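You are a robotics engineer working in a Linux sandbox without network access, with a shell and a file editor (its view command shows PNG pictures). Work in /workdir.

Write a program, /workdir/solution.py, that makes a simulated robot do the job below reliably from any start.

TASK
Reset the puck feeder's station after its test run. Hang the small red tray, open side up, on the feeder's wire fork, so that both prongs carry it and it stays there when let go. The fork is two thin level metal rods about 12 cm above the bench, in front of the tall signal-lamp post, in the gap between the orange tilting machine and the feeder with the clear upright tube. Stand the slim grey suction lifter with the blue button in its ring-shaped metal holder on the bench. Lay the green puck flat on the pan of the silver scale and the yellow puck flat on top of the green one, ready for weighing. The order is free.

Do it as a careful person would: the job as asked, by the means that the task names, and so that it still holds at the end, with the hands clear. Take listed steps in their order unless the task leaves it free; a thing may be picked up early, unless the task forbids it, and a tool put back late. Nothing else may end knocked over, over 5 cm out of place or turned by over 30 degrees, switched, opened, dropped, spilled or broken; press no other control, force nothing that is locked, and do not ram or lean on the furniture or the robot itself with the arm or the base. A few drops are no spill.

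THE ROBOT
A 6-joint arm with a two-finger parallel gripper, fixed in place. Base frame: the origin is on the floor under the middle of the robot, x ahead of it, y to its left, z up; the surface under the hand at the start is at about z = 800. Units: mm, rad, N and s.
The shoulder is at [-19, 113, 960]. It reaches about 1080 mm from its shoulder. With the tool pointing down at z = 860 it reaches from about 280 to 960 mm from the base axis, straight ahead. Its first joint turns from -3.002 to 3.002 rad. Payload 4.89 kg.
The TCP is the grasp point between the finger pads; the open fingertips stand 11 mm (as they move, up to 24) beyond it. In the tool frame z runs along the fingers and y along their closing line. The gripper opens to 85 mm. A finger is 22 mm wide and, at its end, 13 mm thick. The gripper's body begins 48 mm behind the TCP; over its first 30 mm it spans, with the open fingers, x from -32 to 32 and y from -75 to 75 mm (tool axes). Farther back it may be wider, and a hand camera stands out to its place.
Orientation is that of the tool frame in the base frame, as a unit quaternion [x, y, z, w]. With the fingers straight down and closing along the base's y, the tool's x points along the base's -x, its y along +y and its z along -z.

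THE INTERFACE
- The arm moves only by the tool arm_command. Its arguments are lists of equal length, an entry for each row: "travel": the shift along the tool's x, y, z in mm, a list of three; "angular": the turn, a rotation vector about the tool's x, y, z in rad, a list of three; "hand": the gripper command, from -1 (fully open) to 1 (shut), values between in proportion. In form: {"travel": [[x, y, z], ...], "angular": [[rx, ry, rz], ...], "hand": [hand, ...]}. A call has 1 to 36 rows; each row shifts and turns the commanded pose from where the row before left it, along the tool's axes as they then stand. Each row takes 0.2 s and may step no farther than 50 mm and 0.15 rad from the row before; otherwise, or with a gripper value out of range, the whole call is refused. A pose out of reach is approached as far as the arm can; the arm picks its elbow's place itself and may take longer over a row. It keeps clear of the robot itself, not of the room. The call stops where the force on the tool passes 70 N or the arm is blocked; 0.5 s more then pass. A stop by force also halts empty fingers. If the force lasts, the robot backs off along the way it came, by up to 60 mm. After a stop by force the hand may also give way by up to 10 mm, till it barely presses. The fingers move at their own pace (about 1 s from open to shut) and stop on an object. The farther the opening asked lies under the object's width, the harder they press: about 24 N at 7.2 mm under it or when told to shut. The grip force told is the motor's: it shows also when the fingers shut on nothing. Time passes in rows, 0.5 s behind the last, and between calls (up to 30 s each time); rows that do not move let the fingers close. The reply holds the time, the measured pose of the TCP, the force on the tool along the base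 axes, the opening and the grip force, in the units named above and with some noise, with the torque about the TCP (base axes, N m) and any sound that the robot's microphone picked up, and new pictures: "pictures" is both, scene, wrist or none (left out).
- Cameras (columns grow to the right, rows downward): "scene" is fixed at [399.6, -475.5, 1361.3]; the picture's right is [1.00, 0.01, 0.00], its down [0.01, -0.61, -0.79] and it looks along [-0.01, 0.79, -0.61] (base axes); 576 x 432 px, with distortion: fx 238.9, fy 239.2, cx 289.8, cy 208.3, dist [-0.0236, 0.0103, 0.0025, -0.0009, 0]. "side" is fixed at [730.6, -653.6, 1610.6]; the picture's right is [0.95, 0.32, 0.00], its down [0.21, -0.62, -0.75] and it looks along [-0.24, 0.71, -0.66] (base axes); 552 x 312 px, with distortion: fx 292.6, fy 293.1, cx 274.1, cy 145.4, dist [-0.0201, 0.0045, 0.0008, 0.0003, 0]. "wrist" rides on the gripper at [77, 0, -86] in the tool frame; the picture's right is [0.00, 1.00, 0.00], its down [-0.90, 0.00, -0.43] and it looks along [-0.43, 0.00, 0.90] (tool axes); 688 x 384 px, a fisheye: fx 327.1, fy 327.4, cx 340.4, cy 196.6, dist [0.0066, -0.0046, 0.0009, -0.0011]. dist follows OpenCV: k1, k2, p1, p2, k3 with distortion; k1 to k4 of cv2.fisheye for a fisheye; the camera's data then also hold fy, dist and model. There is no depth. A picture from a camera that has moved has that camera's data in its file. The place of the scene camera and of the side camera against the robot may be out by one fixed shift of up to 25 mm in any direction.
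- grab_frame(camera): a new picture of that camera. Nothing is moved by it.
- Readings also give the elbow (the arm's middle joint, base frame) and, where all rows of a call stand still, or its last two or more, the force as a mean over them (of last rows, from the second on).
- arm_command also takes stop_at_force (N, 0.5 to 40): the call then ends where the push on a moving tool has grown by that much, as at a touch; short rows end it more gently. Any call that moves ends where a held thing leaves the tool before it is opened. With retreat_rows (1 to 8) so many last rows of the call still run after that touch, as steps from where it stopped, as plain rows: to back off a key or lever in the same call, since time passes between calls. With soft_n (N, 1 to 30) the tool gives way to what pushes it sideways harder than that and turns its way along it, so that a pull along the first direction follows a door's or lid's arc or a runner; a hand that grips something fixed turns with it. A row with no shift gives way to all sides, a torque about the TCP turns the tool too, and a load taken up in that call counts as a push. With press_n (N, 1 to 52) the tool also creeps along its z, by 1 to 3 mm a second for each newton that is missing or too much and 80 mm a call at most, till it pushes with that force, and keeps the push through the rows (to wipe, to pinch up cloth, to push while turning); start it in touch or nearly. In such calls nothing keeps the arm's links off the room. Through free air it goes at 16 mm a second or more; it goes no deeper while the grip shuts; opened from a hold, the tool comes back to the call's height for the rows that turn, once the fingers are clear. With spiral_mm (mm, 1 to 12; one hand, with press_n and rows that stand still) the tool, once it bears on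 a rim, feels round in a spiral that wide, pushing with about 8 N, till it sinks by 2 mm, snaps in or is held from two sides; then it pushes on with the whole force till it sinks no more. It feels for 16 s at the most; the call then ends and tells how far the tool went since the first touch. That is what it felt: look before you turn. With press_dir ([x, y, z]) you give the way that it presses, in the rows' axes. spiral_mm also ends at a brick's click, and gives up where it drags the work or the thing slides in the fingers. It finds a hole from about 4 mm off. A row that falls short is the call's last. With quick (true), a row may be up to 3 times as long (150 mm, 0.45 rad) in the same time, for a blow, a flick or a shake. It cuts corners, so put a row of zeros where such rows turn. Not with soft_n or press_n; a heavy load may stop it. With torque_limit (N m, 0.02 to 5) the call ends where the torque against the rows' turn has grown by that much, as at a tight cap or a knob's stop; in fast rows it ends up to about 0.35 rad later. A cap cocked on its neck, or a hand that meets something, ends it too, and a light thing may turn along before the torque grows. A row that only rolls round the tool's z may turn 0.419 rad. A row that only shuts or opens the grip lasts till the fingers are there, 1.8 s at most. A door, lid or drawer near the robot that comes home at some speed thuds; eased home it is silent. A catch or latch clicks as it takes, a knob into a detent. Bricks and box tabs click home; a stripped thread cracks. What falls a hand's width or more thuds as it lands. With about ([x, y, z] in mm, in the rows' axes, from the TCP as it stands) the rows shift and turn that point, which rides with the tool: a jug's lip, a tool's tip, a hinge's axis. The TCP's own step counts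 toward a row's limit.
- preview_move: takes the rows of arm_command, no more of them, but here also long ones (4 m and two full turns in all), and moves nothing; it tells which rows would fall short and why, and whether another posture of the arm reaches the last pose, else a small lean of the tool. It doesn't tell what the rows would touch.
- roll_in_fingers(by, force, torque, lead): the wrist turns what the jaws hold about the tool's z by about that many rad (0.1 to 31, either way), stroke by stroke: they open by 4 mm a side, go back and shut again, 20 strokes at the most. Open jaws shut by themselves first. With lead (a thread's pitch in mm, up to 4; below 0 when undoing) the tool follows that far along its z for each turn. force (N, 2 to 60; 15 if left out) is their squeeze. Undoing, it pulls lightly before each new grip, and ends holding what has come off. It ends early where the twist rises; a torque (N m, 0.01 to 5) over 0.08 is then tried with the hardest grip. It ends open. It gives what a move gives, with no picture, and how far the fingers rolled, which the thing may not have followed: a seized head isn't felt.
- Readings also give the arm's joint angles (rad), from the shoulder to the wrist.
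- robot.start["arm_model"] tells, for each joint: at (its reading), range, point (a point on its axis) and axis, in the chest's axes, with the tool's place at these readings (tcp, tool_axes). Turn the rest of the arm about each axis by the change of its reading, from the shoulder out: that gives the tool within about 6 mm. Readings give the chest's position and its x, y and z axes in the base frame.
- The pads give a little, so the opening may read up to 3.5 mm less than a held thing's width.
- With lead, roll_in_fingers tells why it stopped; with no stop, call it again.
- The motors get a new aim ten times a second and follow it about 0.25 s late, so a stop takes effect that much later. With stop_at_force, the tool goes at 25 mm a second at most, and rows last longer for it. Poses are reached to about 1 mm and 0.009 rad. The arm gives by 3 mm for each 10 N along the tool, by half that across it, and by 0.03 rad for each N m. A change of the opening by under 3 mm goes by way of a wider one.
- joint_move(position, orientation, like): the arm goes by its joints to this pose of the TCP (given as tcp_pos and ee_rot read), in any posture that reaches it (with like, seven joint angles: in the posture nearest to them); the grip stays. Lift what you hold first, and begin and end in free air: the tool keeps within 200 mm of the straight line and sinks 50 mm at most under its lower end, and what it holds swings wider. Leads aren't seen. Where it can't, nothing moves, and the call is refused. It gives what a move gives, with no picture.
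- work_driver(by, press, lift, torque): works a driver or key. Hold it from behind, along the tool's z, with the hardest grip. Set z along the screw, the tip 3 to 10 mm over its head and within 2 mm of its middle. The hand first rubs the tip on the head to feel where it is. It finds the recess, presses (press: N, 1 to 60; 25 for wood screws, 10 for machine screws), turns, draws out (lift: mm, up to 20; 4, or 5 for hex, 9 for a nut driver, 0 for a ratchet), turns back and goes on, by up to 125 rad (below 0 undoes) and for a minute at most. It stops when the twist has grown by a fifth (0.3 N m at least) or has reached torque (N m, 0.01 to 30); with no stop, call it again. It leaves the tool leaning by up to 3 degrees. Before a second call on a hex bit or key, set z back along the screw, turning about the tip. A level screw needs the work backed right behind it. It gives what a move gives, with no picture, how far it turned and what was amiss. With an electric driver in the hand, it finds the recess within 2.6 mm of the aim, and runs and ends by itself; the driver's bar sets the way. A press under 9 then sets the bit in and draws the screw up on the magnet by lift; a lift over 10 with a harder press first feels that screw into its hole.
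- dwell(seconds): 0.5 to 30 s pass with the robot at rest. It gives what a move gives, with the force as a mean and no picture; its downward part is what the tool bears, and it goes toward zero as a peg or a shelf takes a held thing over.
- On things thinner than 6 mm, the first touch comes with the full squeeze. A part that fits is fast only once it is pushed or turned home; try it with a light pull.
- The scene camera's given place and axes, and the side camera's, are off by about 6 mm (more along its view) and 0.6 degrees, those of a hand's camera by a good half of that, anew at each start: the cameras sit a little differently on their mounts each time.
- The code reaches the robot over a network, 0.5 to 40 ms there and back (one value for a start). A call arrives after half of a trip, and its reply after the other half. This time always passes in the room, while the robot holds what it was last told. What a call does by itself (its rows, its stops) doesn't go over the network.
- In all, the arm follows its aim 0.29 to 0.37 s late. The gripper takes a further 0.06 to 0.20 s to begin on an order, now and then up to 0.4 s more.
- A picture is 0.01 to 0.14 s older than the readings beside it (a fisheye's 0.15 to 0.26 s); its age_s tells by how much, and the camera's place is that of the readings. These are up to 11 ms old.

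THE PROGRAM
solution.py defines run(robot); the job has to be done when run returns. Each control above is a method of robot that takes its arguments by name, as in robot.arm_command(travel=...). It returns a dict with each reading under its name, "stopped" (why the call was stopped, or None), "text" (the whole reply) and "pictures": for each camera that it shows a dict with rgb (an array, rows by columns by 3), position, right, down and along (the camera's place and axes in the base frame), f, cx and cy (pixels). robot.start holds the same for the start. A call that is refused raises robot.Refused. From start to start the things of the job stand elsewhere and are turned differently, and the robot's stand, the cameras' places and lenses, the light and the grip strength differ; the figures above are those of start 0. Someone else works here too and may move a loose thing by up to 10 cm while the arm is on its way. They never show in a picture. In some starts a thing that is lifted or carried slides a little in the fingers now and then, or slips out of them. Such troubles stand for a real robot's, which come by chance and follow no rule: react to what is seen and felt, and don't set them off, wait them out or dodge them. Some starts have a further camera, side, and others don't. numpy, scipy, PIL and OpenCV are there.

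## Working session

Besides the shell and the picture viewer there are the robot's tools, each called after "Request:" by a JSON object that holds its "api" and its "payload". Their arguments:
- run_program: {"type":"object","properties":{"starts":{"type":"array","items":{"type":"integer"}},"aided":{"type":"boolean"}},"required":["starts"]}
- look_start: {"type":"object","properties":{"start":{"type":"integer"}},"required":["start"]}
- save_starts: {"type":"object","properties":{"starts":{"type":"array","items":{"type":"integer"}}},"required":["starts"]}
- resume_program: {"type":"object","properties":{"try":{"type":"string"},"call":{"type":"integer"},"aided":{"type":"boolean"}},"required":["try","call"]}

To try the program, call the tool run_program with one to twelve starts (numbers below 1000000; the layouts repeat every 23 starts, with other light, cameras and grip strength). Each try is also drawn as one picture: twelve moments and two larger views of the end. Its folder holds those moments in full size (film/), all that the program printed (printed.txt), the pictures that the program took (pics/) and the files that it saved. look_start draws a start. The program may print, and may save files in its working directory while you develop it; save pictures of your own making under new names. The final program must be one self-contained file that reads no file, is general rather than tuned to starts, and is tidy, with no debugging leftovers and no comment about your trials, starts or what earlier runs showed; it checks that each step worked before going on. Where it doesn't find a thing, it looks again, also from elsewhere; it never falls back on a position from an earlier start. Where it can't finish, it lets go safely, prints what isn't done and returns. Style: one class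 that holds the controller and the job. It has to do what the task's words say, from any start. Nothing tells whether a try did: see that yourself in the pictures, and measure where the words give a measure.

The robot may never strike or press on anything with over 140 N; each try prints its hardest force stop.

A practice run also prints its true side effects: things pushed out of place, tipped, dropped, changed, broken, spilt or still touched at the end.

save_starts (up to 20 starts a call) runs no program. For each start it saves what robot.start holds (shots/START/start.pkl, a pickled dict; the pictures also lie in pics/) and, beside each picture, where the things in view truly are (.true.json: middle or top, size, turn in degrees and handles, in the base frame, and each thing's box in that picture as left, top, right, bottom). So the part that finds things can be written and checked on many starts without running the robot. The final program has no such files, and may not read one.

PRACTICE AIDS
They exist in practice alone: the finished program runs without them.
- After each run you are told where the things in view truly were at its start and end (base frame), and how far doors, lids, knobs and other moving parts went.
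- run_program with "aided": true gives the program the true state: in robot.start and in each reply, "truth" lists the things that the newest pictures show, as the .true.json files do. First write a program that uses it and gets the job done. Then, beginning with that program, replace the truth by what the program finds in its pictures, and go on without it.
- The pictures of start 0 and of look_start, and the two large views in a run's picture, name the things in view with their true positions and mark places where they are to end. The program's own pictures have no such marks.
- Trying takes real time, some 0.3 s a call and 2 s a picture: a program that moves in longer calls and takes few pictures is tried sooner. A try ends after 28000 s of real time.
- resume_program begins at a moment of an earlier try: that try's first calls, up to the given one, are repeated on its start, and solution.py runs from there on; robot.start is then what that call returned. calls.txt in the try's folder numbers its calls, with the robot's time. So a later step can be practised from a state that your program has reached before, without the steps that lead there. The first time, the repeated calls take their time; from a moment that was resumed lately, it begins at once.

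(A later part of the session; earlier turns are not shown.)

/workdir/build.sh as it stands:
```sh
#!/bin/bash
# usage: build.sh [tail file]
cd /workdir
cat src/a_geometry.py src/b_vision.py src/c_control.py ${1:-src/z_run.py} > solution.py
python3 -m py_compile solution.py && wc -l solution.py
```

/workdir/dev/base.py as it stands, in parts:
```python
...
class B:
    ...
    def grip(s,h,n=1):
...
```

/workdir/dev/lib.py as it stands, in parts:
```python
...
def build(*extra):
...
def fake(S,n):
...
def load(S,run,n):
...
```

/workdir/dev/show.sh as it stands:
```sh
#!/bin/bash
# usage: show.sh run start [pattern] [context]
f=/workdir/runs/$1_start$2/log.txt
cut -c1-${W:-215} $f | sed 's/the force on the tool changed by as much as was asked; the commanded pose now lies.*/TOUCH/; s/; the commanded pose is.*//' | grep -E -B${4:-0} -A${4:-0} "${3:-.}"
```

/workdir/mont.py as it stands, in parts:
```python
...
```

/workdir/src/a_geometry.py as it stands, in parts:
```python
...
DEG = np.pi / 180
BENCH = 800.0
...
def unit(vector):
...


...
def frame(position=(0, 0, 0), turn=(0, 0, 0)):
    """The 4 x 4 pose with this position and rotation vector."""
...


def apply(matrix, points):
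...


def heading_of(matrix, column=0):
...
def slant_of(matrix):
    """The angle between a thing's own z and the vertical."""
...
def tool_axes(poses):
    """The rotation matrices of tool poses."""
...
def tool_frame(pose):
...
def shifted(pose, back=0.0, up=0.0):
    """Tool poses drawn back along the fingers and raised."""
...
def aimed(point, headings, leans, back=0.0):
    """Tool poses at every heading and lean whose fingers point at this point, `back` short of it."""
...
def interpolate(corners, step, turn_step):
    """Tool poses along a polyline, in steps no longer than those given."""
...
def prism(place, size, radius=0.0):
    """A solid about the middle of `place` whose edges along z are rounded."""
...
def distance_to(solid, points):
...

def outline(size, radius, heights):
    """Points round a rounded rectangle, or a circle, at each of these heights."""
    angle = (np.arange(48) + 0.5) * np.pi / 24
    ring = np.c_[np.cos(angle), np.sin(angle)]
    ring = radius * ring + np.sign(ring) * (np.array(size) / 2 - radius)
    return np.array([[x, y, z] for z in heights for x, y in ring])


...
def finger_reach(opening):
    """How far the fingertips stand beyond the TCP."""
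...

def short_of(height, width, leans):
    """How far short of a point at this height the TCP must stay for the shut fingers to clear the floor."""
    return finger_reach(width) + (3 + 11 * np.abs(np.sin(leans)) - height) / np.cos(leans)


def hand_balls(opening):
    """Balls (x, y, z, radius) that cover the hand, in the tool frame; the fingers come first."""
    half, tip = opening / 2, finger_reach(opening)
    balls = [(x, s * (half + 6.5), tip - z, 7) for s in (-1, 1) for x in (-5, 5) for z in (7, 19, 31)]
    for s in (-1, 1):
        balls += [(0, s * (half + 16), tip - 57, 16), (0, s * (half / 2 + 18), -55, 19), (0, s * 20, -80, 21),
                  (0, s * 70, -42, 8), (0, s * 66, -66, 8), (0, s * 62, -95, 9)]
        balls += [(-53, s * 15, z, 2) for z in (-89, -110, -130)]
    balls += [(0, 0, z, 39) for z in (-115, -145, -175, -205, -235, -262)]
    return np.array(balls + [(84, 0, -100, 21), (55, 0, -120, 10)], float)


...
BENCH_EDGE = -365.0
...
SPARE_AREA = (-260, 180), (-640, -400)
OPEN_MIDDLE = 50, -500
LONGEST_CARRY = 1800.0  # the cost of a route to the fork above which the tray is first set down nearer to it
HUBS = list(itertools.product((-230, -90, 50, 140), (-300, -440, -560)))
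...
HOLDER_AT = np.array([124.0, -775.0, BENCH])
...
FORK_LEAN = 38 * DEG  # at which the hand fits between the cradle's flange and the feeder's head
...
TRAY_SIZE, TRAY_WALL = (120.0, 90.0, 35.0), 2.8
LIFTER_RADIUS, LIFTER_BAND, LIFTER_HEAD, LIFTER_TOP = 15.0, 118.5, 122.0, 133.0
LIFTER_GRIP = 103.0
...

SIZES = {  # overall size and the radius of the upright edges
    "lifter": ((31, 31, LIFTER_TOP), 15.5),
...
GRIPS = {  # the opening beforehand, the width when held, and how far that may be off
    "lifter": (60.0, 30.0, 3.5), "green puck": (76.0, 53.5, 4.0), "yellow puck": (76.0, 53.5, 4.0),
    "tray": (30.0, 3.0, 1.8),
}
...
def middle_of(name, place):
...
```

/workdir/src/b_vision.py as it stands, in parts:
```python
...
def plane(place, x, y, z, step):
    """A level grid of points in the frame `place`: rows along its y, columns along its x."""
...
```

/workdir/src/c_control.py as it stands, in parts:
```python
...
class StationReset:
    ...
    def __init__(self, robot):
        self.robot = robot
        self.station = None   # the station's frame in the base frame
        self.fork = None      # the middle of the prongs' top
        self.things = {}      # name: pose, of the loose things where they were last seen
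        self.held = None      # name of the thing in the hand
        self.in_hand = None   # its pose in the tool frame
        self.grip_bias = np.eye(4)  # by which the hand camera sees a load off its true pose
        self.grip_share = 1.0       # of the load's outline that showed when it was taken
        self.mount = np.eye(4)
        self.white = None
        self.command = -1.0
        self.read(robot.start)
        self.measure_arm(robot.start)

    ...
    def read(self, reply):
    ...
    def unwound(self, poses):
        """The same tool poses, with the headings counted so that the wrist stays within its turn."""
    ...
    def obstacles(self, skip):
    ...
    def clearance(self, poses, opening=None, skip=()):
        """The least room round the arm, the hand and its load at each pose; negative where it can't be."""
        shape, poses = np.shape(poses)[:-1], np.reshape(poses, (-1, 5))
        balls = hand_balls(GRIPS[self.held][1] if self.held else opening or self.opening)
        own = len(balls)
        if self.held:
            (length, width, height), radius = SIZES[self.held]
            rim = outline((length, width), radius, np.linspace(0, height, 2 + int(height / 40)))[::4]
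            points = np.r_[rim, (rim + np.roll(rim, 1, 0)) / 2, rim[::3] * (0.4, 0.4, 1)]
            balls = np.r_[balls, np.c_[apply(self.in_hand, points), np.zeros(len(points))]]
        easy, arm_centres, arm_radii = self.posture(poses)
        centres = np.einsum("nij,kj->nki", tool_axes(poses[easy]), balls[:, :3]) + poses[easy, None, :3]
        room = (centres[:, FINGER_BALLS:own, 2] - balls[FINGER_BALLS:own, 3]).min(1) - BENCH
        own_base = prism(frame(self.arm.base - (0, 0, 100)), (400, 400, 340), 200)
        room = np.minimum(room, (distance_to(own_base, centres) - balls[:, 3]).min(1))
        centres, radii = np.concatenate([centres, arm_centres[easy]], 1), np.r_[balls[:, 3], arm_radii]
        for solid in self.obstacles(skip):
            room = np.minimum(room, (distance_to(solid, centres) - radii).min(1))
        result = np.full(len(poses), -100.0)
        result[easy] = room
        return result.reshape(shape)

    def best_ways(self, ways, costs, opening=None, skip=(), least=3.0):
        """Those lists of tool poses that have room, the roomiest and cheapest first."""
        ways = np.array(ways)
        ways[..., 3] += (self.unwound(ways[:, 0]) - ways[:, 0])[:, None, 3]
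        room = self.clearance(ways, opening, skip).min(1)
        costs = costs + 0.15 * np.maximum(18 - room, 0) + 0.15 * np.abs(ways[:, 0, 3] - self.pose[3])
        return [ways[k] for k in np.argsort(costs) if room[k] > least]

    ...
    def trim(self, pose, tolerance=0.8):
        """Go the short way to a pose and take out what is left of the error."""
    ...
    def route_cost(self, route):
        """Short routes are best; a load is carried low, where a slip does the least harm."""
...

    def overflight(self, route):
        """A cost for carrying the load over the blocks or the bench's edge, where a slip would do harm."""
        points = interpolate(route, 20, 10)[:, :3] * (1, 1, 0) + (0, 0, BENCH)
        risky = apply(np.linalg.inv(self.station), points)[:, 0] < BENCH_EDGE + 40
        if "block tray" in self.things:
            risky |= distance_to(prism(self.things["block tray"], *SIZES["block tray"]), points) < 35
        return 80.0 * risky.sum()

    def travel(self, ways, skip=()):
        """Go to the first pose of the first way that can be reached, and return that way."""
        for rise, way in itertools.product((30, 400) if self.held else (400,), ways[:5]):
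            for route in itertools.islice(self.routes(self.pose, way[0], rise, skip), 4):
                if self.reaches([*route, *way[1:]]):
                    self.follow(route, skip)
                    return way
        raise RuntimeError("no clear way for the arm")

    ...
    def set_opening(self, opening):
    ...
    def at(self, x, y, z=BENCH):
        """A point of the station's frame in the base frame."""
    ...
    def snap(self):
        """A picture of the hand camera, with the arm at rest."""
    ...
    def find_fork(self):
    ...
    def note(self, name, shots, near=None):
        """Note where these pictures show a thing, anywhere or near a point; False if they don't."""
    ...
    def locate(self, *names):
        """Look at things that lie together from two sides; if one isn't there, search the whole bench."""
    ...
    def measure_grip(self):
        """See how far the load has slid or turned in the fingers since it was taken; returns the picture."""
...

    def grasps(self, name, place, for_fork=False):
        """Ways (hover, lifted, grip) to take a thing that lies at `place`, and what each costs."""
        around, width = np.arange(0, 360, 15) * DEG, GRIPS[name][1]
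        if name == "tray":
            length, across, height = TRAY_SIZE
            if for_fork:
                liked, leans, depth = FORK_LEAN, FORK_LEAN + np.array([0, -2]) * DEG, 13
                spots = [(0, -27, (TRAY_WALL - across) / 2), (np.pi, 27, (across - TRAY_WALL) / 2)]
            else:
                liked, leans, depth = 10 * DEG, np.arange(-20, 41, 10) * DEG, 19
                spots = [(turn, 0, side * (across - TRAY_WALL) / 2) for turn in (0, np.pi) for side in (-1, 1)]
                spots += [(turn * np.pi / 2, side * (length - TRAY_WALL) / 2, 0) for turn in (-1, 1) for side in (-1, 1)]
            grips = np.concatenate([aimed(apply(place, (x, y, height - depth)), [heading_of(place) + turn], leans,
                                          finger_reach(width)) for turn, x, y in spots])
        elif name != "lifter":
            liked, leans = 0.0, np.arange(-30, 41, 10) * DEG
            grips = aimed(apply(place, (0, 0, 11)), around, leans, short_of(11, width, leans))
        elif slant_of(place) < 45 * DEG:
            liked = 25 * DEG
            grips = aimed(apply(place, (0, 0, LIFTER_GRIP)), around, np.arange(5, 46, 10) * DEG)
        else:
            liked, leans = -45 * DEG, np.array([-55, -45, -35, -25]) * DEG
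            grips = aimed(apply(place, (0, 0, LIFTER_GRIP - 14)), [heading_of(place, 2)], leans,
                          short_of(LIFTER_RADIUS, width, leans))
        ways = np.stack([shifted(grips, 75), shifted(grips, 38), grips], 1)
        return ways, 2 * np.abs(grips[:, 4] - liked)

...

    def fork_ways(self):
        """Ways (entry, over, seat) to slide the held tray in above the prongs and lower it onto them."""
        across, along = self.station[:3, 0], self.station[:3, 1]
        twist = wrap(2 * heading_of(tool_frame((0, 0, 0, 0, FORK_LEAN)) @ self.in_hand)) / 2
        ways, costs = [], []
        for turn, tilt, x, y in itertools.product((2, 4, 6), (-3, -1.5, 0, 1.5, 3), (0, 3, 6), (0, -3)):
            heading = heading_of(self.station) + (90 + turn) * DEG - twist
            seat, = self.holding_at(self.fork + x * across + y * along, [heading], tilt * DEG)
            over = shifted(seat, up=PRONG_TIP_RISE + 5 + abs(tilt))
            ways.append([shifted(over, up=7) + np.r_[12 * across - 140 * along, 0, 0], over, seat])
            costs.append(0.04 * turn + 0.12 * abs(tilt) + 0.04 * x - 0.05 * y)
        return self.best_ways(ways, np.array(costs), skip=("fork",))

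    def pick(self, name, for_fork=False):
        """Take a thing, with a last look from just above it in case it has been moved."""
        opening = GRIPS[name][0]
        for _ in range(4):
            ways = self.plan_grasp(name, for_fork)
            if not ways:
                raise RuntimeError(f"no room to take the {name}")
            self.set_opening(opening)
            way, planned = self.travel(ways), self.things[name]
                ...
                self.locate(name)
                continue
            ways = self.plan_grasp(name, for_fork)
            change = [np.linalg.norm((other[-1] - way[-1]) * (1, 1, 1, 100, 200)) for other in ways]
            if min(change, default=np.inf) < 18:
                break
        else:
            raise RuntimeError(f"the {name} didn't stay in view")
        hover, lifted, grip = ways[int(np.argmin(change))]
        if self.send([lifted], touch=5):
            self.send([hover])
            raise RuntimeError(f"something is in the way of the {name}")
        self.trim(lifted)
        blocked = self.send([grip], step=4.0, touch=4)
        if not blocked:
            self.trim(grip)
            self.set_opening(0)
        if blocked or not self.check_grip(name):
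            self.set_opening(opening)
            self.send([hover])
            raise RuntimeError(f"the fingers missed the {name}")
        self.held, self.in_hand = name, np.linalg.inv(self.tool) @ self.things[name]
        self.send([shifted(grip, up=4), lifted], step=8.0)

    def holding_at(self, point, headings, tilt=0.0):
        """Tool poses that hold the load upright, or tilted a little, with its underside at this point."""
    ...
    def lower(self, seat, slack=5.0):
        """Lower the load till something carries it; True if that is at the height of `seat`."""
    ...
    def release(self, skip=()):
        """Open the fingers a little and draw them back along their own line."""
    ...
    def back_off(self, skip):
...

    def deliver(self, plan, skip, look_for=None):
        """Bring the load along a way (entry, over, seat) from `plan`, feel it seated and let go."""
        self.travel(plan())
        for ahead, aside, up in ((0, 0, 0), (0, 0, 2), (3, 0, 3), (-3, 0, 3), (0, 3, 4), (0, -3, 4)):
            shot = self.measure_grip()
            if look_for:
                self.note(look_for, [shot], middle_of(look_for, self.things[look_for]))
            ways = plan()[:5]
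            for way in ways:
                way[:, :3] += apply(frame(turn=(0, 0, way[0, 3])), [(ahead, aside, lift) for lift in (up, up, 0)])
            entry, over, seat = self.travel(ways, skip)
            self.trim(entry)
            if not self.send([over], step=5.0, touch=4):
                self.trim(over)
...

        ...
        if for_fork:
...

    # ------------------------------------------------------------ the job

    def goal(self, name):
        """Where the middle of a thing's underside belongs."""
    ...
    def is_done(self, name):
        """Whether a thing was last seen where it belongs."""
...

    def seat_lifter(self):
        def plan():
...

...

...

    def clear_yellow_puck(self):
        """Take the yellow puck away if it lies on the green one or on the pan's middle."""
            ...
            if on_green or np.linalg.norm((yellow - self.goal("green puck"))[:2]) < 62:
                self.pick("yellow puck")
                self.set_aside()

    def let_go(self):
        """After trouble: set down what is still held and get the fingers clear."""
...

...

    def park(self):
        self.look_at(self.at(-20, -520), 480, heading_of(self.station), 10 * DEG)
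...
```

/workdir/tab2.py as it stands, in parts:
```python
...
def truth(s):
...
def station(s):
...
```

```bash
cd /workdir && W=190 dev/show.sh 014 6 'PICK|picked|TROUBLE|grip|moved|lower|released|!' | head -50; echo ------; W=190 dev/show.sh 014 8 'PICK|picked|TROUBLE|grip|moved|lower|released|!' | head -50
```

```text
  44   44.5 PICK lifter False
--
  60   77.5 picked [  22.2 -590.6  937.7   14.9   25.1] w 30.2 F [-1.0, -0.3, -0.9] 30.3 bias [ 0.2  1.2 -0.2] [ 0.6 -0.4 -0.3] share 0.73
  63   83.8    ! arm_command [836.3, -136.1, 981.2] F [0.2, 0.1, -1.2] w 30.7 stopped in row 2: TOUCH
  64   85.1 TROUBLE something is in the way [ 127.9 -714.2  981.7   15.1   25. ] ['seat_lifter', 'deliver', 'travel', 'follow']
  69   96.5 released [ 116.  -646.3  993.8   15.    24.6]
--
  78  104.6 PICK lifter False
  78  104.6 TROUBLE no room to take the lifter [  97.  -586.8 1098.7  -50.4   14.8] ['seat_lifter', 'pick', 'pick']
--
  87  122.3 PICK tray True
--
 102  157.9 picked [-153.6 -473.4  870.3   96.3   38.1] w 3.0 F [-0.6, 0.8, -0.3] 36.0 bias [ 0.   0.3 -0.4] [0.1 0.3 0.1] share 0.93
 105  165.3    ! arm_command [753.6, 74.3, 886.7] F [-0.8, 0.0, -0.7] w 0.2 stopped in row 10: the held thing left the tool
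 105  165.3 TROUBLE the tray slipped out of the fingers [  42.6 -530.3  886.7   95.1   37.5] ['hang_tray', 'deliver', 'travel', 'follow', 'send', 'read']
--
 115  177.6 PICK tray True
--
 130  205.5 picked [ -58.7 -524.4  869.7   95.8   37.9] w 2.8 F [-0.1, 0.0, -0.9] 36.1 bias [-0.5  0.3  0.1] [ 0.   0.1 -0. ] share 1.00
 135  213.8 grip tray pic 23 shares [0.96]
 135  213.8      moved [ 0.7 -0.6 -0.9] [-0.1 -2.3 -0. ] at [725.3 461.4 964. ] slant 0.7 ERR [0.3 0.4 2. ] true tilt 2 yawerr 0.0 | before:  [-0.2  0.6 -0. ] true tilt 2 yawerr -0.0
 142  226.7 lower True dz 3.1 [ 45.2 -43.5 969.4  92.4  36. ] F [-0.3, 0.6, 1.2]
 144  231.5 released [  44.8  -77.3 1018.3   92.4   35.4]
--
 153  237.8 PICK green puck False
--
 172  261.2 picked [ 177.3 -513.2  861.3  120.2   -0.1] w 53.3 F [-0.1, -0.3, -1.1] 39.5 bias [0.3 0.7 1.3] [-0.2 -3.1  0. ] share 0.87
 174  264.8    ! arm_command [608.8, 36.2, 861.5] F [-0.2, -0.8, 1.8] w 0.0 stopped in row 14: the held thing left the tool
 174  264.8 TROUBLE the green puck slipped out of the fingers [-102.2 -568.2  861.5  119.8   -0.3] ['<lambda>', 'lay_puck', 'deliver', 'travel', 'follow', 'send', 'read']
--
 184  276.5 PICK green puck False
--
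 200  296.1 picked [   5.  -541.7  859.8   59.7   -0.2] w 53.6 F [0.9, -0.7, -1.2] 38.8 bias [-0.1 -0.1  2.1] [ 0.2 -3.8  0. ] share 0.81
 204  300.8 grip green puck pic 32 shares [0.8]
 204  300.8      moved [ 0.5 -0.   5. ] [ 0. -1.  0.] at [ 443.1 -110.8  851.1] slant 0.8 ERR [0.1 0.2 0.1] true tilt 0 | before:  [0.3 0.5 5.1] true tilt 0
 213  310.0 lower True dz 0.5 [-265.1 -714.9  846.3   59.7   -0.9] F [-0.4, -0.7, 0.0]
 215  314.4 released [-266.1 -712.1  907.    59.8   -0.9]
--
 224  322.1 PICK yellow puck False
--
 243  347.4    ! arm_command [792.4, 273.8, 861.8] F [0.8, 0.3, 0.8] w 0.3 stopped in row 6: the held thing left the tool
 243  347.4 TROUBLE the yellow puck slipped out of the fingers [  81.6 -330.8  861.8   -0.1   -9.8] ['<lambda>', 'lay_puck', 'pick', 'pick', 'send', 'read']
--
 253  359.4 PICK yellow puck False
--
 268  378.5 picked [  83.2 -323.7  863.2   44.9  -10. ] w 53.3 F [0.4, -0.4, -0.1] 39.8 bias [ 0.7 -0.2  0.4] [ 0.  -2.9  0. ] share 0.98
 272  385.6 grip yellow puck pic 41 shares [1.0]
 272  385.6      moved [-1.1 -0.2 -0.1] [-0.1  1.9 -0.1] at [480.2 -79.6 877.3] slant 2.0 ERR [0.2 1.4 0.3] true tilt 0 | before:  [-0.4  1.1  0.3] true tilt 0
--
 281  395.7 lower True dz 3.1 [-262.5 -714.7  865.8   44.7   -8.2] F [0.2, -0.1, 0.0]
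------
  44   45.4 PICK lifter False
--
  62   81.0 picked [  99.8 -622.8  935.4   15.1   24.9] w 30.7 F [-0.3, 0.2, -0.7] 23.8 bias [ 0.8  1.  -1.1] [ 0.4 -0.4 -0.2] share 0.78
  68   88.5 grip lifter pic 13 shares [0.59, 0.58, 0.59, 0.31, 0.37, 0.58, 0.31, 0.31, 0.33, 0.29]
  68   88.5      moved [-0.1 -0.2  0.3] [-0.1 -0.1  0.1] at [ 784.6 -221.   943.5] slant 0.2 ERR [-0.4  0.  -0.5] true tilt 0 | before:  [-0.7  0.1 -0.3] true tilt 0
  73  103.3 lower True dz -0.4 [ 123.4 -775.8  911.6   15.1   25.2] F [-1.1, -0.5, 0.8]
  75  107.7 released [  98.9 -782.5  966.    15.1   25.2]
--
  92  126.3 PICK tray True
--
 106  150.2 picked [ -44.5 -510.2  870.2   86.8   38.4] w 3.0 F [0.7, -0.5, -0.9] 19.5 bias [ 0.1  1.  -1.4] [-0.3 -1.4 -0.2] share 0.89
 108  154.2    ! arm_command [780.0, 172.2, 894.8] F [0.1, 1.0, -0.9] w 0.3 stopped in row 13: the held thing left the tool
 108  154.2 TROUBLE the tray slipped out of the fingers [ 119.8 -382.9  894.8   91.2   37.8] ['hang_tray', 'deliver', 'travel', 'follow', 'send', 'read']
--
 118  166.6 PICK tray True
--
 130  187.7 picked [  98.2 -478.   870.5   90.8   37.8] w 2.7 F [0.0, -0.5, -0.5] 18.6 bias [-0.   1.1 -1. ] [-0.4 -1.7  0.2] share 1.00
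 134  192.8 grip tray pic 24 shares [0.23, 0.87]
 134  192.8      moved [ 7.3 -1.8 21.5] [ 2.1  2.7 -1.7] at [673.8 419.3 936.2] slant 4.2 ERR [-1.2  0.3 -2.8] true tilt 6 yawerr 1.9 | before:  [-3.9 -6.3 22.5] true tilt 6 yawerr 2.0
 141  207.2 lower False dz -5.5 [ 40.1 -51.4 983.6  92.   40.8] F [0.6, 0.9, -0.2]
 143  209.7    ! arm_command [702.4, 495.9, 1000.9] F [-0.3, -0.4, -0.2] w 0.0 stopped in row 3: the held thing left the tool
 143  209.7 TROUBLE the tray slipped out of the fingers [  42.   -59.2 1000.9   92.1   40.7] ['hang_tray', 'deliver', 'send', 'read']
 144  212.8 PICK green puck False
--
 156  232.2 picked [ 206.3 -591.9  860.1   74.9    0.4] w 54.0 F [0.3, -0.6, -0.5] 24.2 bias [0.4 0.8 0.5] [-0.2 -3.1  0. ] share 0.77
 160  239.2 grip green puck pic 27 shares [0.75]
 160  239.2      moved [ 0.4 -0.2  3.6] [ 0.2 -0.3 -0. ] at [394.8 -65.7 852.2] slant 0.4 ERR [-0.2  0.3 -0.8] true tilt 0 | before:  [-0.4  0.7  2.8] true tilt 0
 166  246.1 lower True dz -0.5 [-266.1 -621.7  844.6   74.9   -0.6] F [0.3, -0.1, 0.7]
 168  250.5 released [-266.  -620.7  904.3   75.1   -0.7]
--
 177  258.6 PICK yellow puck False
--
 196  284.2 picked [ 112.  -239.7  861.4   15.1  -10.4] w 54.1 F [-0.5, 1.0, -1.0] 22.8 bias [-0.2  0.8  0.2] [-0.4 -0.3 -0. ] share 1.00
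 200  292.2 grip yellow puck pic 32 shares [1.0]
 200  292.2      moved [-0.5  0.4 -0.3] [-0.   0.3 -0. ] at [436.3 -55.2 875.8] slant 0.2 ERR [ 0.3 -0.2 -0.2] true tilt 0 | before:  [-0.  -0.7 -0.4] true tilt 0
--
 208  302.3 lower True dz 0.1 [-263.8 -621.2  862.7   15.1   -9.7] F [-0.7, 0.4, 0.2]
 210  306.9 released [-254.5 -618.6  922.4   15.1   -9.7]
--
 228  327.3 PICK tray False
 228  327.3 TROUBLE no room to take the tray [  45.  -151.5 1000.    92.2   35.8] ['hang_tray', 'pick', 'pick']
--
 238  337.3 PICK tray False
 238  337.3 TROUBLE no room to take the tray [  45.6 -150.9 1000.3   92.2   35.8] ['hang_tray', 'pick', 'pick']
--
 248  347.3 PICK tray False
 248  347.3 TROUBLE no room to take the tray [  46.  -150.1 1000.3   92.4   35.9] ['hang_tray', 'pick', 'pick']
--
 258  357.2 PICK tray False
 258  357.2 TROUBLE no room to take the tray [  43.9 -149.1 1001.3   92.1   35.8] ['hang_tray', 'pick', 'pick']
```

```bash
cd /workdir && cp -r src src_bak_$(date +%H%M) && python3 - <<'EOF'
import re
def sub(path, old, new, count=1):
    s=open(path).read()
    assert s.count(old)>=1, old[:60]
    open(path,'w').write(s.replace(old,new) if count==0 else s.replace(old,new,count))
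def between(path, a, b, new):
    s=open(path).read(); i=s.index(a); k=s.index(b,i) if b else len(s)
    open(path,'w').write(s[:i]+new+s[k:])
A,B,C='src/a_geometry.py','src/b_vision.py','src/c_control.py'
between(A,'def short_of(','def hand_balls','''def floor_grips(point, headings, leans, width):
    """Tool poses whose shut fingertips reach just past a point of the floor and stay just above it."""
    tips = aimed(point, headings, leans)
    sine = np.sin(tips[:, 4])
    tips[:, :3] += np.c_[10 * sine * np.cos(tips[:, 3]), 10 * sine * np.sin(tips[:, 3]), 3 + 11 * np.abs(sine)]
    return shifted(tips, finger_reach(width))


''')
open(A,'a').write('''

def grip_poses(name, place, direct):
    """Tool poses that grip a thing at `place`, and the lean liked best.

    The `direct` ones suit the thing's goal; the others are many more and serve to get it out of a corner.
    """
    around, width = np.arange(0, 360, 15) * DEG, GRIPS[name][1]
    if name == "tray":
        x, y = (np.array(TRAY_SIZE[:2]) - TRAY_WALL) / 2
        liked, leans, depth, spots = FORK_LEAN, FORK_LEAN + np.array([0, -2]) * DEG, 13, [(0, -27, -y), (2, 27, y)]
        if not direct:
            liked, leans, depth = 10 * DEG, np.arange(-50, 51, 10) * DEG, 19
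            spots = [(turn, 0, side * y) for turn in (0, 2) for side in (-1, 1)]
            spots += [(turn, side * x, 0) for turn in (1, 3) for side in (-1, 1)]
        grips = [aimed(apply(place, (x, y, TRAY_SIZE[2] - depth)), [heading_of(place) + turn * np.pi / 2], leans,
                       finger_reach(width)) for turn, x, y in spots]
        return np.concatenate(grips), liked
    if name != "lifter":
        leans = np.arange(-30, 41, 10) if direct else np.arange(-80, 51, 10)
        return floor_grips(place[:3, 3], around, leans * DEG, width), 0.0
    if slant_of(place) < 45 * DEG:
        leans = np.arange(5, 46, 10) if direct else np.arange(-75, 76, 10)
        return aimed(apply(place, (0, 0, LIFTER_GRIP)), around, leans * DEG), 25 * DEG
    leans = np.arange(-65, -14, 10) if direct else np.arange(-75, 46, 10)
    headings = heading_of(place, 2) + np.array([0] if direct else [0, np.pi])
    spots = apply(place, [(0, 0, z) for z in ((90,) if direct else (55, 80, 105))]) - (0, 0, LIFTER_RADIUS)
    return np.concatenate([floor_grips(spot, headings, leans * DEG, width) for spot in spots]), -45 * DEG * direct
''')

between(C,'    def grasps(self, name, place, for_fork=False):','    def fork_ways(self):','''    @contextlib.contextmanager
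    def supposing(self, held, in_hand=None):
        """Plan as if the hand held this load."""
        now = self.held, self.in_hand
        self.held, self.in_hand = held, in_hand
        try:
            yield
        finally:
            self.held, self.in_hand = now

    def grasps(self, name, place, direct, least=3.0):
        """Ways (hover, lifted, grip) to take a thing from `place`; first those with a free way out."""
        grips, liked = grip_poses(name, place, direct)
        ways = np.stack([shifted(grips, 75), shifted(grips, 38), grips], 1)
        skip = (name, "scale", "green puck") if place[2, 3] > BENCH + 10 and name != "lifter" else (name,)
        lifted = self.unwound(ways[:, 1])
        outward = np.r_[self.at(*OPEN_MIDDLE)[:2] - place[:2, 3], 0, 0, 0]
        with self.supposing(None):
            exits = self.clearance(np.linspace(lifted, lifted + outward, 6), GRIPS[name][1], skip).min(0)
            costs = 2 * np.abs(grips[:, 4] - liked) + 0.06 * np.clip(15 - exits, 0, 25)
            return self.best_ways(ways, costs, GRIPS[name][0], skip, least)

    def direct_grasps(self, name, place, least=3.0):
        """The best ways to take a thing from `place` that let it go on to its goal by a low route."""
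        def leads_on(way):
            with self.supposing(name, np.linalg.inv(tool_frame(way[-1])) @ place):
                routes = (next(self.routes(way[1], entry, 30), None) for entry, *_ in self.goal_ways(way[1])[:2])
                return any(route and self.route_cost([way[1], *route]) < LONGEST_CARRY for route in routes)

        return list(itertools.islice(filter(leads_on, self.grasps(name, place, True, least)[:10]), 3))

    def goal_ways(self, start):
        """Ways (entry, ..., over, seat) to bring the load from the pose `start` to where it belongs."""
        if self.held == "tray":
            return self.fork_ways()
        seats = self.holding_at(self.goal(self.held), start[3] + np.arange(-12, 12) * 15 * DEG)
        if self.held == "lifter":
            beside = np.r_[55 * unit(self.at(*OPEN_MIDDLE) - self.at(*HOLDER_AT)), 0, 0]
            poses = [shifted(seats, up=70) + beside, shifted(seats, up=70), shifted(seats, up=38), seats]
        else:
            ahead = 45 * np.c_[np.cos(seats[:, 3]), np.sin(seats[:, 3]), np.zeros((len(seats), 3))]
            poses = [shifted(seats, up=28) + ahead * (self.held == "yellow puck"), shifted(seats, up=9), seats]
        return self.best_ways(np.stack(poses, 1), 0, skip=CARRIERS[self.held], least=8, heading=start[3])

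''')
sub(C,'''        return self.best_ways(ways, np.array(costs), skip=("fork",))''','''        return self.best_ways(ways, np.array(costs), skip=CARRIERS["tray"])''')
sub(C,'''    def best_ways(self, ways, costs, opening=None, skip=(), least=3.0):
        """Those lists of tool poses that have room, the roomiest and cheapest first."""''','''    def best_ways(self, ways, costs, opening=None, skip=(), least=3.0, heading=None):
        """Those lists of tool poses that have room; first the roomy and cheap ones that need little turning."""''')
sub(C,'''        costs = costs + 0.15 * np.maximum(18 - room, 0) + 0.15 * np.abs(ways[:, 0, 3] - self.pose[3])
''','''        turns = np.abs(ways[:, 0, 3] - (self.pose[3] if heading is None else heading))
        costs = costs + 0.15 * np.maximum(18 - room, 0) + 0.15 * turns
''')
sub(C,'''        own_base = prism(''','''        if self.held and "bench" not in skip:
            room = np.minimum(room, centres[:, own:, 2].min(1) - BENCH)
        own_base = prism(''')
between(C,'    def pick(self, name, for_fork=False):','        hover, lifted, grip = ways','''    def pick(self, name, direct):
        """Take a thing, with a last look from just above it; False if there is no room for such a grip."""
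        opening = GRIPS[name][0]
        for _ in range(4):
            planned = self.things[name]
            ways = self.direct_grasps(name, planned) if direct else self.grasps(name, planned, False)
            if not ways:
                return False
            self.set_opening(opening)
            way = self.travel(ways)
            if not self.note(name, [self.snap()], middle_of(name, planned)):
                self.locate(name)
                continue
            ways = self.grasps(name, self.things[name], direct)
            change = [np.linalg.norm((other[-1] - way[-1]) * (1, 1, 1, 100, 200)) for other in ways]
            if min(change, default=np.inf) < 18:
                break
        else:
            raise RuntimeError(f"the {name} didn't stay in view")
''')
sub(C,'''        self.held, self.in_hand = name, np.linalg.inv(self.tool) @ self.things[name]
        self.send([shifted(grip, up=4), lifted], step=8.0)
''','''        self.held = name
        self.in_hand = self.as_taken = np.linalg.inv(self.tool) @ self.things[name]
        self.send([shifted(grip, up=4), lifted], step=8.0)
        return True
''')
sub(C,'''        self.in_hand = None   # its pose in the tool frame
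''','''        self.in_hand = None   # its pose in the tool frame
        self.as_taken = None  # the same when it was taken
''')
between(C,'    def deliver(self, plan, skip, look_for=None):','    # ------------------------------------------------------------ the job','''    def deliver(self):
        """Bring the load to where it belongs, feel it seated and let go."""
        name, skip = self.held, CARRIERS[self.held]
        self.travel(self.goal_ways(self.pose))
        for ahead, aside, up in ((0, 0, 0), (0, 0, 2), (3, 0, 3), (-3, 0, 3), (0, 3, 4), (0, -3, 4)):
            shot = self.measure_grip()
            slide = np.linalg.norm((self.in_hand @ np.linalg.inv(self.as_taken))[:3, 3])
            if name == "tray" and (slide > 11 or abs(self.in_hand[1, 2]) > np.sin(3.5 * DEG)):
                raise RuntimeError("the tray has slid too far in the fingers")
            if name == "yellow puck":
                self.note("green puck", [shot], middle_of("green puck", self.things["green puck"]))
            ways = self.goal_ways(self.pose)[:5]
            for way in ways:
                way[:, :3] += apply(frame(turn=(0, 0, way[0, 3])), (ahead, aside, 0))
                way[:-1, 2] += up
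            *way_in, seat = self.travel(ways, skip)
            self.trim(way_in[0])
            if not self.send(way_in[1:], step=5.0, touch=4):
                self.trim(way_in[-1])
                if self.lower(seat):
                    return self.release(skip)
                self.send(way_in[-1:], step=5.0)
            self.send([np.r_[self.pose[:2], way_in[0][2:]], way_in[0]] if name == "lifter" else way_in[:1], step=8.0)
        raise RuntimeError(f"the {name} could not be seated")

    def set_aside(self, handy=False):
        """Set the load down on a free spot of the bench; if `handy`, so that it can go on to its goal from there."""
        upright = self.holding_at(self.pose[:3], [0.0])[0, 4]
        tilt = np.round((self.pose[4] - upright) / (np.pi / 2)) * np.pi / 2 * (self.held == "lifter")
        points = plane(self.station, *SPARE_AREA, BENCH + LIFTER_RADIUS * (tilt != 0), 40.0).reshape(-1, 3)
        headings = self.pose[3] + np.arange(-8, 9) * 20 * DEG
        seats = np.concatenate([self.holding_at(point, headings, tilt) for point in points])
        costs = np.linalg.norm(seats[:, :2] - self.pose[:2], axis=1) / 300
        if self.held == "tray":
            twist = heading_of(self.tool @ self.in_hand) - self.pose[3]
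            costs += 2 * np.abs(np.cos(seats[:, 3] + twist - heading_of(self.station)))
            costs += np.abs(apply(np.linalg.inv(self.station), seats[:, :3])[:, 0] - 60) / 120
        ways = np.stack([shifted(seats, up=40), shifted(seats, up=15), seats], 1)
        ways = self.best_ways(ways, costs, skip=("bench",), least=15)
        if handy:
            serving = (way for way in ways[:80] if self.direct_grasps(self.held, tool_frame(way[-1]) @ self.in_hand, 10))
            ways = list(itertools.islice(serving, 3)) or ways
        above, _, seat = self.travel(ways)
        place = tool_frame(seat) @ self.in_hand
        with contextlib.suppress(RuntimeError):
            self.measure_grip()
        if self.held:
            seat, = self.holding_at(place[:3, 3], [seat[3]], tilt)
            self.trim(shifted(seat, up=25))
            if not self.send([shifted(seat, up=12)], step=4.0, touch=3):
                self.lower(seat, slack=12)
            self.release()

''')
between(C,'    def seat_lifter(self):','    def clear_yellow_puck(self):','''    def bring(self, name):
        """Put a thing where it belongs, by way of a free spot if no grip suits both places, and look at it there."""
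        if name == "tray" and self.fork is None:
            self.find_fork()
        if name == "green puck":
            self.locate("scale")
            self.clear_yellow_puck()
        for _ in range(3):
            if self.pick(name, direct=True):
                self.deliver()
                return self.locate(name, *["scale"] * (name == "green puck"))
            if not self.pick(name, direct=False):
                break
            self.set_aside(handy=True)
        raise RuntimeError(f"no room to take the {name}")

''')
sub(C,'''                self.pick("yellow puck")
                self.set_aside()
''','''                if not self.pick("yellow puck", direct=False):
                    raise RuntimeError("no room to take the yellow puck away")
                self.set_aside()
''')
between(C,'    def let_go(self):','    def park(self):','''    def drop_here(self):
        """Lower the load straight down till something carries it, and let go."""
        self.send([np.r_[self.pose[:2], BENCH + 20, self.pose[3:]]], step=5.0, touch=3)
        self.release()

    def let_go(self):
        """After trouble: set down what is still held and get the fingers clear."""
        for way_out in (self.set_aside, self.set_aside, self.drop_here):
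            if self.held:
                with contextlib.suppress(RuntimeError, self.robot.Refused):
                    way_out()
        with contextlib.suppress(RuntimeError, self.robot.Refused):
            self.release() if self.held else self.back_off(JOB)

    def attempt(self, action, *arguments):
        try:
            action(*arguments)
            return True
        except (RuntimeError, self.robot.Refused) as trouble:
            print(f"trouble: {trouble}")
            if self.station is not None:
                self.let_go()
            return False

    def work(self):
        """Bring the things one by one, each again and again if need be, and look them all over at the end."""
        tries, inspected = dict.fromkeys(JOB, 0), False
        doubted = {name for name in JOB if name not in self.things}
        while True:
            for name in [name for name in JOB if name in doubted and tries[name] < MOST_TRIES]:
                if self.attempt(self.locate, name):
                    doubted.remove(name)
                else:
                    tries[name] += MOST_TRIES / 3
            todo = [name for name in JOB if tries[name] < MOST_TRIES and not self.is_done(name)
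                    and (name != "yellow puck" or self.is_done("green puck"))]
            if todo:
                name = min(todo, key=lambda name: tries[name] // 3)
                tries[name] += 1
                if name not in doubted and not self.attempt(self.bring, name):
                    doubted |= {name, "green puck"} if name == "yellow puck" else {name}
            elif inspected:
                return
            else:
                doubted, inspected = set(JOB), True

    def run(self):
        if any(self.attempt(self.map_station) for _ in range(3)):
            self.work()
            self.attempt(self.park)
        undone = [name for name in JOB if self.station is None or not self.is_done(name)]
        print("not done: " + ", ".join(undone) if undone else "done")

''')
sub(A,'''SIZES = {  # overall''','''JOB = "lifter", "tray", "green puck", "yellow puck"
MOST_TRIES = 15
CARRIERS = {  # what a thing comes close to when it is put where it belongs
    "lifter": ("holder", "holder foot", "bench"), "tray": ("fork",),
    "green puck": ("scale", "bench"), "yellow puck": ("scale", "green puck"),
}
SIZES = {  # overall''')
sub(A,'''the cost of a route to the fork above which the tray is first set down nearer to it''','''the cost of a route above which a thing is first set down nearer to its goal''')
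EOF
./build.sh && cat > dev/e12.py <<'EOF'
# kinematic dry run of all layouts with true poses
import sys,time; sys.path.insert(0,'dev')
from lib import *
S=build(); D=S.DEG
np.set_printoptions(suppress=True,linewidth=200)
def setup(n):
    j=fake(S,n); T=tab2.truth(n); a=S.heading_of(j.station); pk=['green puck','yellow puck']
    for t in T:
        c=t.get('centre',t.get('top')); P=lambda yaw:S.frame((c[0],c[1],800),(0,0,yaw*D))
        if t['name']=='catch tray': j.things['tray']=P(t['yaw']+90)
        if t['name']=='suction lifter': j.things['lifter']=P(0)
        if t['name']=='puck': j.things[pk.pop()]=P(0)
        if t['name']=='bench scale pan':
            j.things['scale']=P(t['yaw'])@S.frame((0,-18,0)); j.things['block tray']=P(t['yaw'])@S.frame((235,-38,0))
    j.fork=j.at(0,0,925); j.log=[]; j.pose=np.r_[j.at(-250,-660,1100),a,0]; j.tool=S.tool_frame(j.pose)
    def send(c,step=35,touch=None):
        j.pose=np.array(c[-1]); j.tool=S.tool_frame(j.pose); return False
    j.send=send; j.check_grip=lambda n:True; fol=j.follow
    def follow(r,skip):
        P=S.interpolate([j.pose,*r],10,10); c=j.clearance(P,skip=skip)
        if j.held and len(P)>3: j.log.append('[%dcm hi%d nar%d o%d]'%(len(P),(P[:,2]>j.pose[2]+40).sum(),(c<18).sum(),j.overflight([j.pose,*r])/80))
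        fol(r,skip)
    j.follow=follow
    def so(o): j.opening=o if o>0 else S.GRIPS[j.cur][1]
    j.set_opening=so; j.snap=lambda:None; j.note=lambda *a:True; j.measure_grip=lambda:None; j.find_fork=lambda:None
    j.lower=lambda seat,slack=5:(send([seat]),True)[1]
    pick=j.pick
    def pk_(name,direct):
        j.cur=name; r=pick(name,direct); j.log.append('%s l%d'%(name[:2],round(j.pose[4]/D)) if r else '%s-no'%name[:2]); return r
    j.pick=pk_
    rel=j.release
    def rel_(skip=()):
        j.log.append('c%d'%j.clearance([j.pose],skip=(*skip,'bench'))[0]); rel(skip)
    j.release=rel_
    class Refused(Exception): pass
    j.robot.Refused=Refused; j.map_station=lambda:None
    return j
if __name__=='__main__':
  for n in map(int,sys.argv[1:]) if len(sys.argv)>1 else range(23):
    j=setup(n); t=time.time(); print(n,len(j.things),end=' '); j.run(); print('   ',' '.join(j.log),'%.0fs'%(time.time()-t))
EOF
timeout 560 python3 dev/e12.py 2>&1 | cut -c1-250
```

```text
1331 solution.py
```

```bash
cd /workdir && timeout 100 python3 -u dev/e12.py 0 1 2>&1 | cut -c1-250 | head -30
```

```text
0 6 done
    li l25 [14cm hi2 nar1 o0] c39 tr-no tr l10 [33cm hi0 nar0 o0] c42 tr l38 [47cm hi20 nar1 o0] c9 gr l0 [74cm hi0 nar15 o0] c62 ye l0 [57cm hi0 nar0 o0] c71 37s
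1 6 done
    li l25 [15cm hi2 nar1 o0] c40 tr l38 [66cm hi16 nar1 o0] c9 gr l30 [63cm hi0 nar0 o0] c59 ye l30 [59cm hi0 nar0 o0] c54 28s
```

```bash
cd /workdir && uptime; timeout 200 python3 -m cProfile -s cumtime dev/e12.py 0 2>&1 | cut -c1-150 | head -36
```

```text
 13:01:59 up  2:59,  0 users,  load average: 0.71, 0.68, 0.71
0 6 done
    li l25 [14cm hi2 nar1 o0] c39 tr-no tr l10 [33cm hi0 nar0 o0] c42 tr l38 [47cm hi20 nar1 o0] c9 gr l0 [74cm hi0 nar15 o0] c62 ye l0 [57cm hi0 nar0
         3782537 function calls (3766315 primitive calls) in 45.232 seconds

   Ordered by: cumulative time

   ncalls  tottime  percall  cumtime  percall filename:lineno(function)
    513/1    0.017    0.000   45.236   45.236 {built-in method builtins.exec}
        1    0.000    0.000   45.236   45.236 e12.py:1(<module>)
        1    0.000    0.000   43.302   43.302 sol:1318(run)
       10    0.000    0.000   43.298    4.330 sol:1286(attempt)
        1    0.000    0.000   43.134   43.134 sol:1296(work)
        4    0.000    0.000   41.681   10.420 sol:1246(bring)
     1323    1.791    0.001   34.613    0.026 sol:733(clearance)
      100    0.065    0.001   30.511    0.305 sol:818(routes)
    50169   25.878    0.001   25.878    0.001 sol:111(distance_to)
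       10    0.001    0.000   24.984    2.498 sol:1072(direct_grasps)
       17    0.001    0.000   23.335    1.373 sol:1074(leads_on)
     1893    0.026    0.000   23.294    0.012 {built-in method builtins.all}
     1120    0.119    0.000   23.267    0.021 sol:820(grade)
        6    0.000    0.000   22.916    3.819 e12.py:28(pk_)
        6    0.003    0.001   22.915    3.819 sol:1107(pick)
      259    0.001    0.000   20.896    0.081 {built-in method builtins.any}
       34    0.000    0.000   20.895    0.615 sol:1077(<genexpr>)
       34    0.001    0.000   20.879    0.614 sol:1076(<genexpr>)
      162    0.001    0.000   20.878    0.129 {built-in method builtins.next}
       33    0.004    0.000   10.690    0.324 sol:856(travel)
        4    0.001    0.000    8.857    2.214 sol:1169(deliver)
       61    0.024    0.000    8.359    0.137 sol:757(best_ways)
        1    0.001    0.001    8.058    8.058 sol:1194(set_aside)
    11972    0.065    0.000    6.771    0.001 {built-in method builtins.sorted}
    11335    0.380    0.000    6.015    0.001 sol:839(route_cost)
     5100    0.399    0.000    4.981    0.001 sol:848(overflight)
       71    0.011    0.000    4.905    0.069 __init__.py:1(<module>)
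        4    0.000    0.000    4.315    1.079 sol:1209(<genexpr>)
     6319    0.961    0.000    3.759    0.001 sol:87(interpolate)
```

```bash
cd /workdir && cat > dev/ed.py <<'EOF'
A,B,C='/workdir/src/a_geometry.py','/workdir/src/b_vision.py','/workdir/src/c_control.py'
def sub(path, old, new):
    s=open(path).read()
    assert s.count(old)==1, (s.count(old),old[:60])
    open(path,'w').write(s.replace(old,new))
def between(path, a, b, new):
    s=open(path).read(); i=s.index(a); k=s.index(b,i) if b else len(s)
    open(path,'w').write(s[:i]+new+s[k:])
EOF
python3 - <<'EOF'
import sys; sys.path.insert(0,'dev')
from ed import *
between(C,'        own_base = prism(','        result = np.full(len(poses), -100.0)','''        own_base = prism(frame(self.arm.base - (0, 0, 100)), (400, 400, 340), 200)
        room = np.minimum(room, room_among([own_base], centres, balls[:, 3]))
        centres, radii = np.concatenate([centres, arm_centres[easy]], 1), np.r_[balls[:, 3], arm_radii]
        room = np.minimum(room, room_among(self.obstacles(skip), centres, radii))
''')
sub(A,'''def outline(size, radius, heights):''','''def room_among(solids, centres, radii, ample=40.0):
    """For each set of balls the least distance from these solids, up to `ample`."""
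    room = np.full(len(centres), ample)
    for first in range(0, len(centres), 256):
        batch = slice(first, first + 256)
        low, high = centres[batch].min(0) - radii[:, None] - ample, centres[batch].max(0) + radii[:, None] + ample
        for place, half, radius in solids:
            extent = np.abs(place[:3, :3]) @ half
            near = ((low < place[:3, 3] + extent) & (high > place[:3, 3] - extent)).all(1)
            if near.any():
                gaps = distance_to((place, half, radius), centres[batch, near]) - radii[near]
                room[batch] = np.minimum(room[batch], gaps.min(1))
    return room


def outline(size, radius, heights):''')
between(C,'    def overflight(self, route):','    def travel(self','''    def overflight(self, route):
        """A cost for carrying the load over the blocks or the bench's edge, where a slip would do harm."""
        floor = route[:, :3] * (1, 1, 0) + (0, 0, BENCH)
        legs = np.diff(floor, axis=0)
        points = floor[:-1] + np.linspace(0, 1, 30)[:, None, None] * legs
        risky = (points - self.station[:3, 3]) @ self.station[:3, 0] < BENCH_EDGE + 40
        if "block tray" in self.things:
            size, radius = SIZES["block tray"]
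            risky |= distance_to((self.things["block tray"], np.array(size) / 2, radius), points) < 35
        return 4 * risky.mean(0) @ np.linalg.norm(legs, axis=1)

''')
EOF
sed -i 's/j.overflight(\[j.pose,\*r\])/j.overflight(np.array([j.pose,*r]))/' dev/e12.py; timeout 200 python3 -m cProfile -s tottime dev/e12.py 0 2>&1 | cut -c1-150 | head -20
```

```text
0 6 done
    li l25 [14cm hi2 nar1 o0] c39 tr-no tr l10 [33cm hi0 nar0 o0] c40 tr l38 [47cm hi20 nar1 o0] c9 gr l0 [74cm hi0 nar15 o0] c40 ye l0 [57cm hi0 nar0
         3182898 function calls (3166676 primitive calls) in 18.580 seconds

   Ordered by: internal time

   ncalls  tottime  percall  cumtime  percall filename:lineno(function)
    15608    2.905    0.000    2.905    0.000 sol:111(distance_to)
     2646    2.257    0.001    5.831    0.002 sol:119(room_among)
   169339    1.206    0.000    1.206    0.000 {method 'reduce' of 'numpy.ufunc' objects}
     1338    1.076    0.001    1.076    0.001 {built-in method numpy._core._multiarray_umath.c_einsum}
    25009    0.993    0.000    1.334    0.000 _index_tricks_impl.py:344(__getitem__)
     1323    0.567    0.000   12.100    0.009 sol:748(clearance)
     1323    0.551    0.000    2.263    0.002 sol:704(posture)
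    11489    0.532    0.000    0.996    0.000 function_base.py:26(linspace)
     5100    0.482    0.000    1.598    0.000 sol:862(overflight)
   177009    0.428    0.000    0.428    0.000 {built-in method numpy.array}
     1139    0.402    0.000    0.596    0.001 sol:134(outline)
    27281    0.356    0.000    0.415    0.000 shape_base.py:380(stack)
     8349    0.347    0.000    0.470    0.000 sol:38(frame)
```

```bash
cd /workdir && python3 - <<'EOF'
import sys; sys.path.insert(0,'dev')
from ed import *
sub(C,'''np.einsum("nij,kj->nki", tool_axes(poses[easy]), balls[:, :3]) + poses[easy, None, :3]''','''balls[:, :3] @ tool_axes(poses[easy]).swapaxes(1, 2) + poses[easy, None, :3]''')
EOF
cat > dev/e23.py <<'EOF'
# Monte Carlo: one thing displaced / dropped; usage: e23.py name mode count seed
import sys,time,io,contextlib; sys.path.insert(0,'dev')
from e12 import *
def free(j,name,P):
    (l,w,h),r=S.SIZES[name]; pts=S.apply(P,S.outline((l,w),r,np.linspace(1,h,4)))
    pts=np.r_[pts,S.apply(P,[(0,0,h/2)])]
    loc=S.apply(np.linalg.inv(j.station),pts)
    return loc[:,0].min()>S.BENCH_EDGE-10 and min(S.distance_to(o,pts).min() for o in j.obstacles((name,)))>1
def case(name,mode,seed):
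    rng=np.random.default_rng(seed); n=int(rng.integers(23)); j=setup(n); P0=j.things[name]
    if name=='yellow puck': j.things['green puck']=S.frame(j.goal('green puck'))
    if name!='lifter' and rng.random()<0.8: j.things['lifter']=S.frame(j.goal('lifter'))
    for _ in range(1000):
        a=rng.uniform(0,2*np.pi); d=rng.uniform(40,100); c=P0[:3,3].copy(); yaw=S.heading_of(P0)+rng.uniform(-.5,.5)
        if mode!='move':
            t=rng.random(); c=c*(1-t)+j.goal(name)*t; c[2]=800; d=rng.uniform(0,60 if name!='lifter' else 160); yaw=rng.uniform(0,6.28)
        P=S.frame(c+(d*np.cos(a),d*np.sin(a),0),(0,0,yaw))
        if mode=='lie': P=P@S.frame((0,0,15.5),(0,np.pi/2,0))@S.frame((0,0,-66))
        if free(j,name,P): break
    j.things[name]=P; return j,n,P
if __name__=='__main__':
  name,mode,count,seed=sys.argv[1],sys.argv[2],int(sys.argv[3]),int(sys.argv[4]); bad=0; re=0
  for k in range(seed,seed+count):
    j,n,P=case(name,mode,k); t=time.time(); err=''
    try: j.bring(name)
    except RuntimeError as e: err=str(e)
    m=S.apply(np.linalg.inv(j.station),S.middle_of(name,P)); hd=(S.heading_of(P,2 if mode=='lie' else 0)-S.heading_of(j.station))/D
    re+=any('-no' in l for l in j.log); ok=j.is_done(name); bad+=not ok
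    if not ok or len(sys.argv)>5: print(k,'L',n,m.round(),'hd %d'%((hd+180)%360-180),ok,err,' '.join(j.log),'%.0fs'%(time.time()-t),flush=True)
  print(name,mode,'failed',bad,'restaged',re,'of',count)
EOF
export OMP_NUM_THREADS=1 OPENBLAS_NUM_THREADS=1; (timeout 550 python3 -u dev/e23.py 'green puck' move 80 0; timeout 200 python3 -u dev/e23.py 'yellow puck' move 60 100) > /tmp/a.txt 2>&1 & (timeout 250 python3 -u dev/e23.py lifter lie 60 200; timeout 100 python3 -u dev/e23.py lifter move 40 300;  timeout 200 python3 -u dev/e23.py tray move 25 400) > /tmp/b.txt 2>&1; wait; cut -c1-200 /tmp/a.txt /tmp/b.txt
```

```text
1 L 10 [ 264. -259.  810.] hd -10 False no room to take the green puck gr-no gr-no 1s
22 L 17 [ 304. -188.  810.] hd -49 False no room to take the green puck gr-no gr-no 0s
34 L 1 [ 262. -263.  810.] hd -45 False no room to take the green puck gr-no gr-no 0s
54 L 7 [ 226. -247.  810.] hd 21 False no room to take the green puck gr-no gr-no 1s
60 L 4 [ 238. -242.  810.] hd 65 False no room to take the green puck gr-no gr-no 0s
61 L 9 [ 227. -250.  810.] hd 25 False no room to take the green puck gr-no gr-no 0s
63 L 10 [ 227. -269.  810.] hd -17 False no room to take the green puck gr-no gr-no 1s
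77 L 1 [ 247. -276.  810.] hd -55 False no room to take the green puck gr-no gr-no 1s
green puck move failed 8 restaged 9 of 80
yellow puck move failed 0 restaged 0 of 60
224 L 19 [ 219. -634.  816.] hd 47 False no room to take the lifter li-no li-no 0s
226 L 20 [ 110. -682.  816.] hd 164 False no room to take the lifter li-no li-no 0s
233 L 2 [ -44. -736.  816.] hd 4 False no room to take the lifter li-no li-no 0s
240 L 20 [ 108. -662.  816.] hd 32 False no room to take the lifter li-no li-no 0s
243 L 20 [ 187. -715.  816.] hd -106 False no room to take the lifter li-no li-no 0s
lifter lie failed 5 restaged 23 of 60
lifter move failed 0 restaged 0 of 40
tray move failed 0 restaged 5 of 25
```

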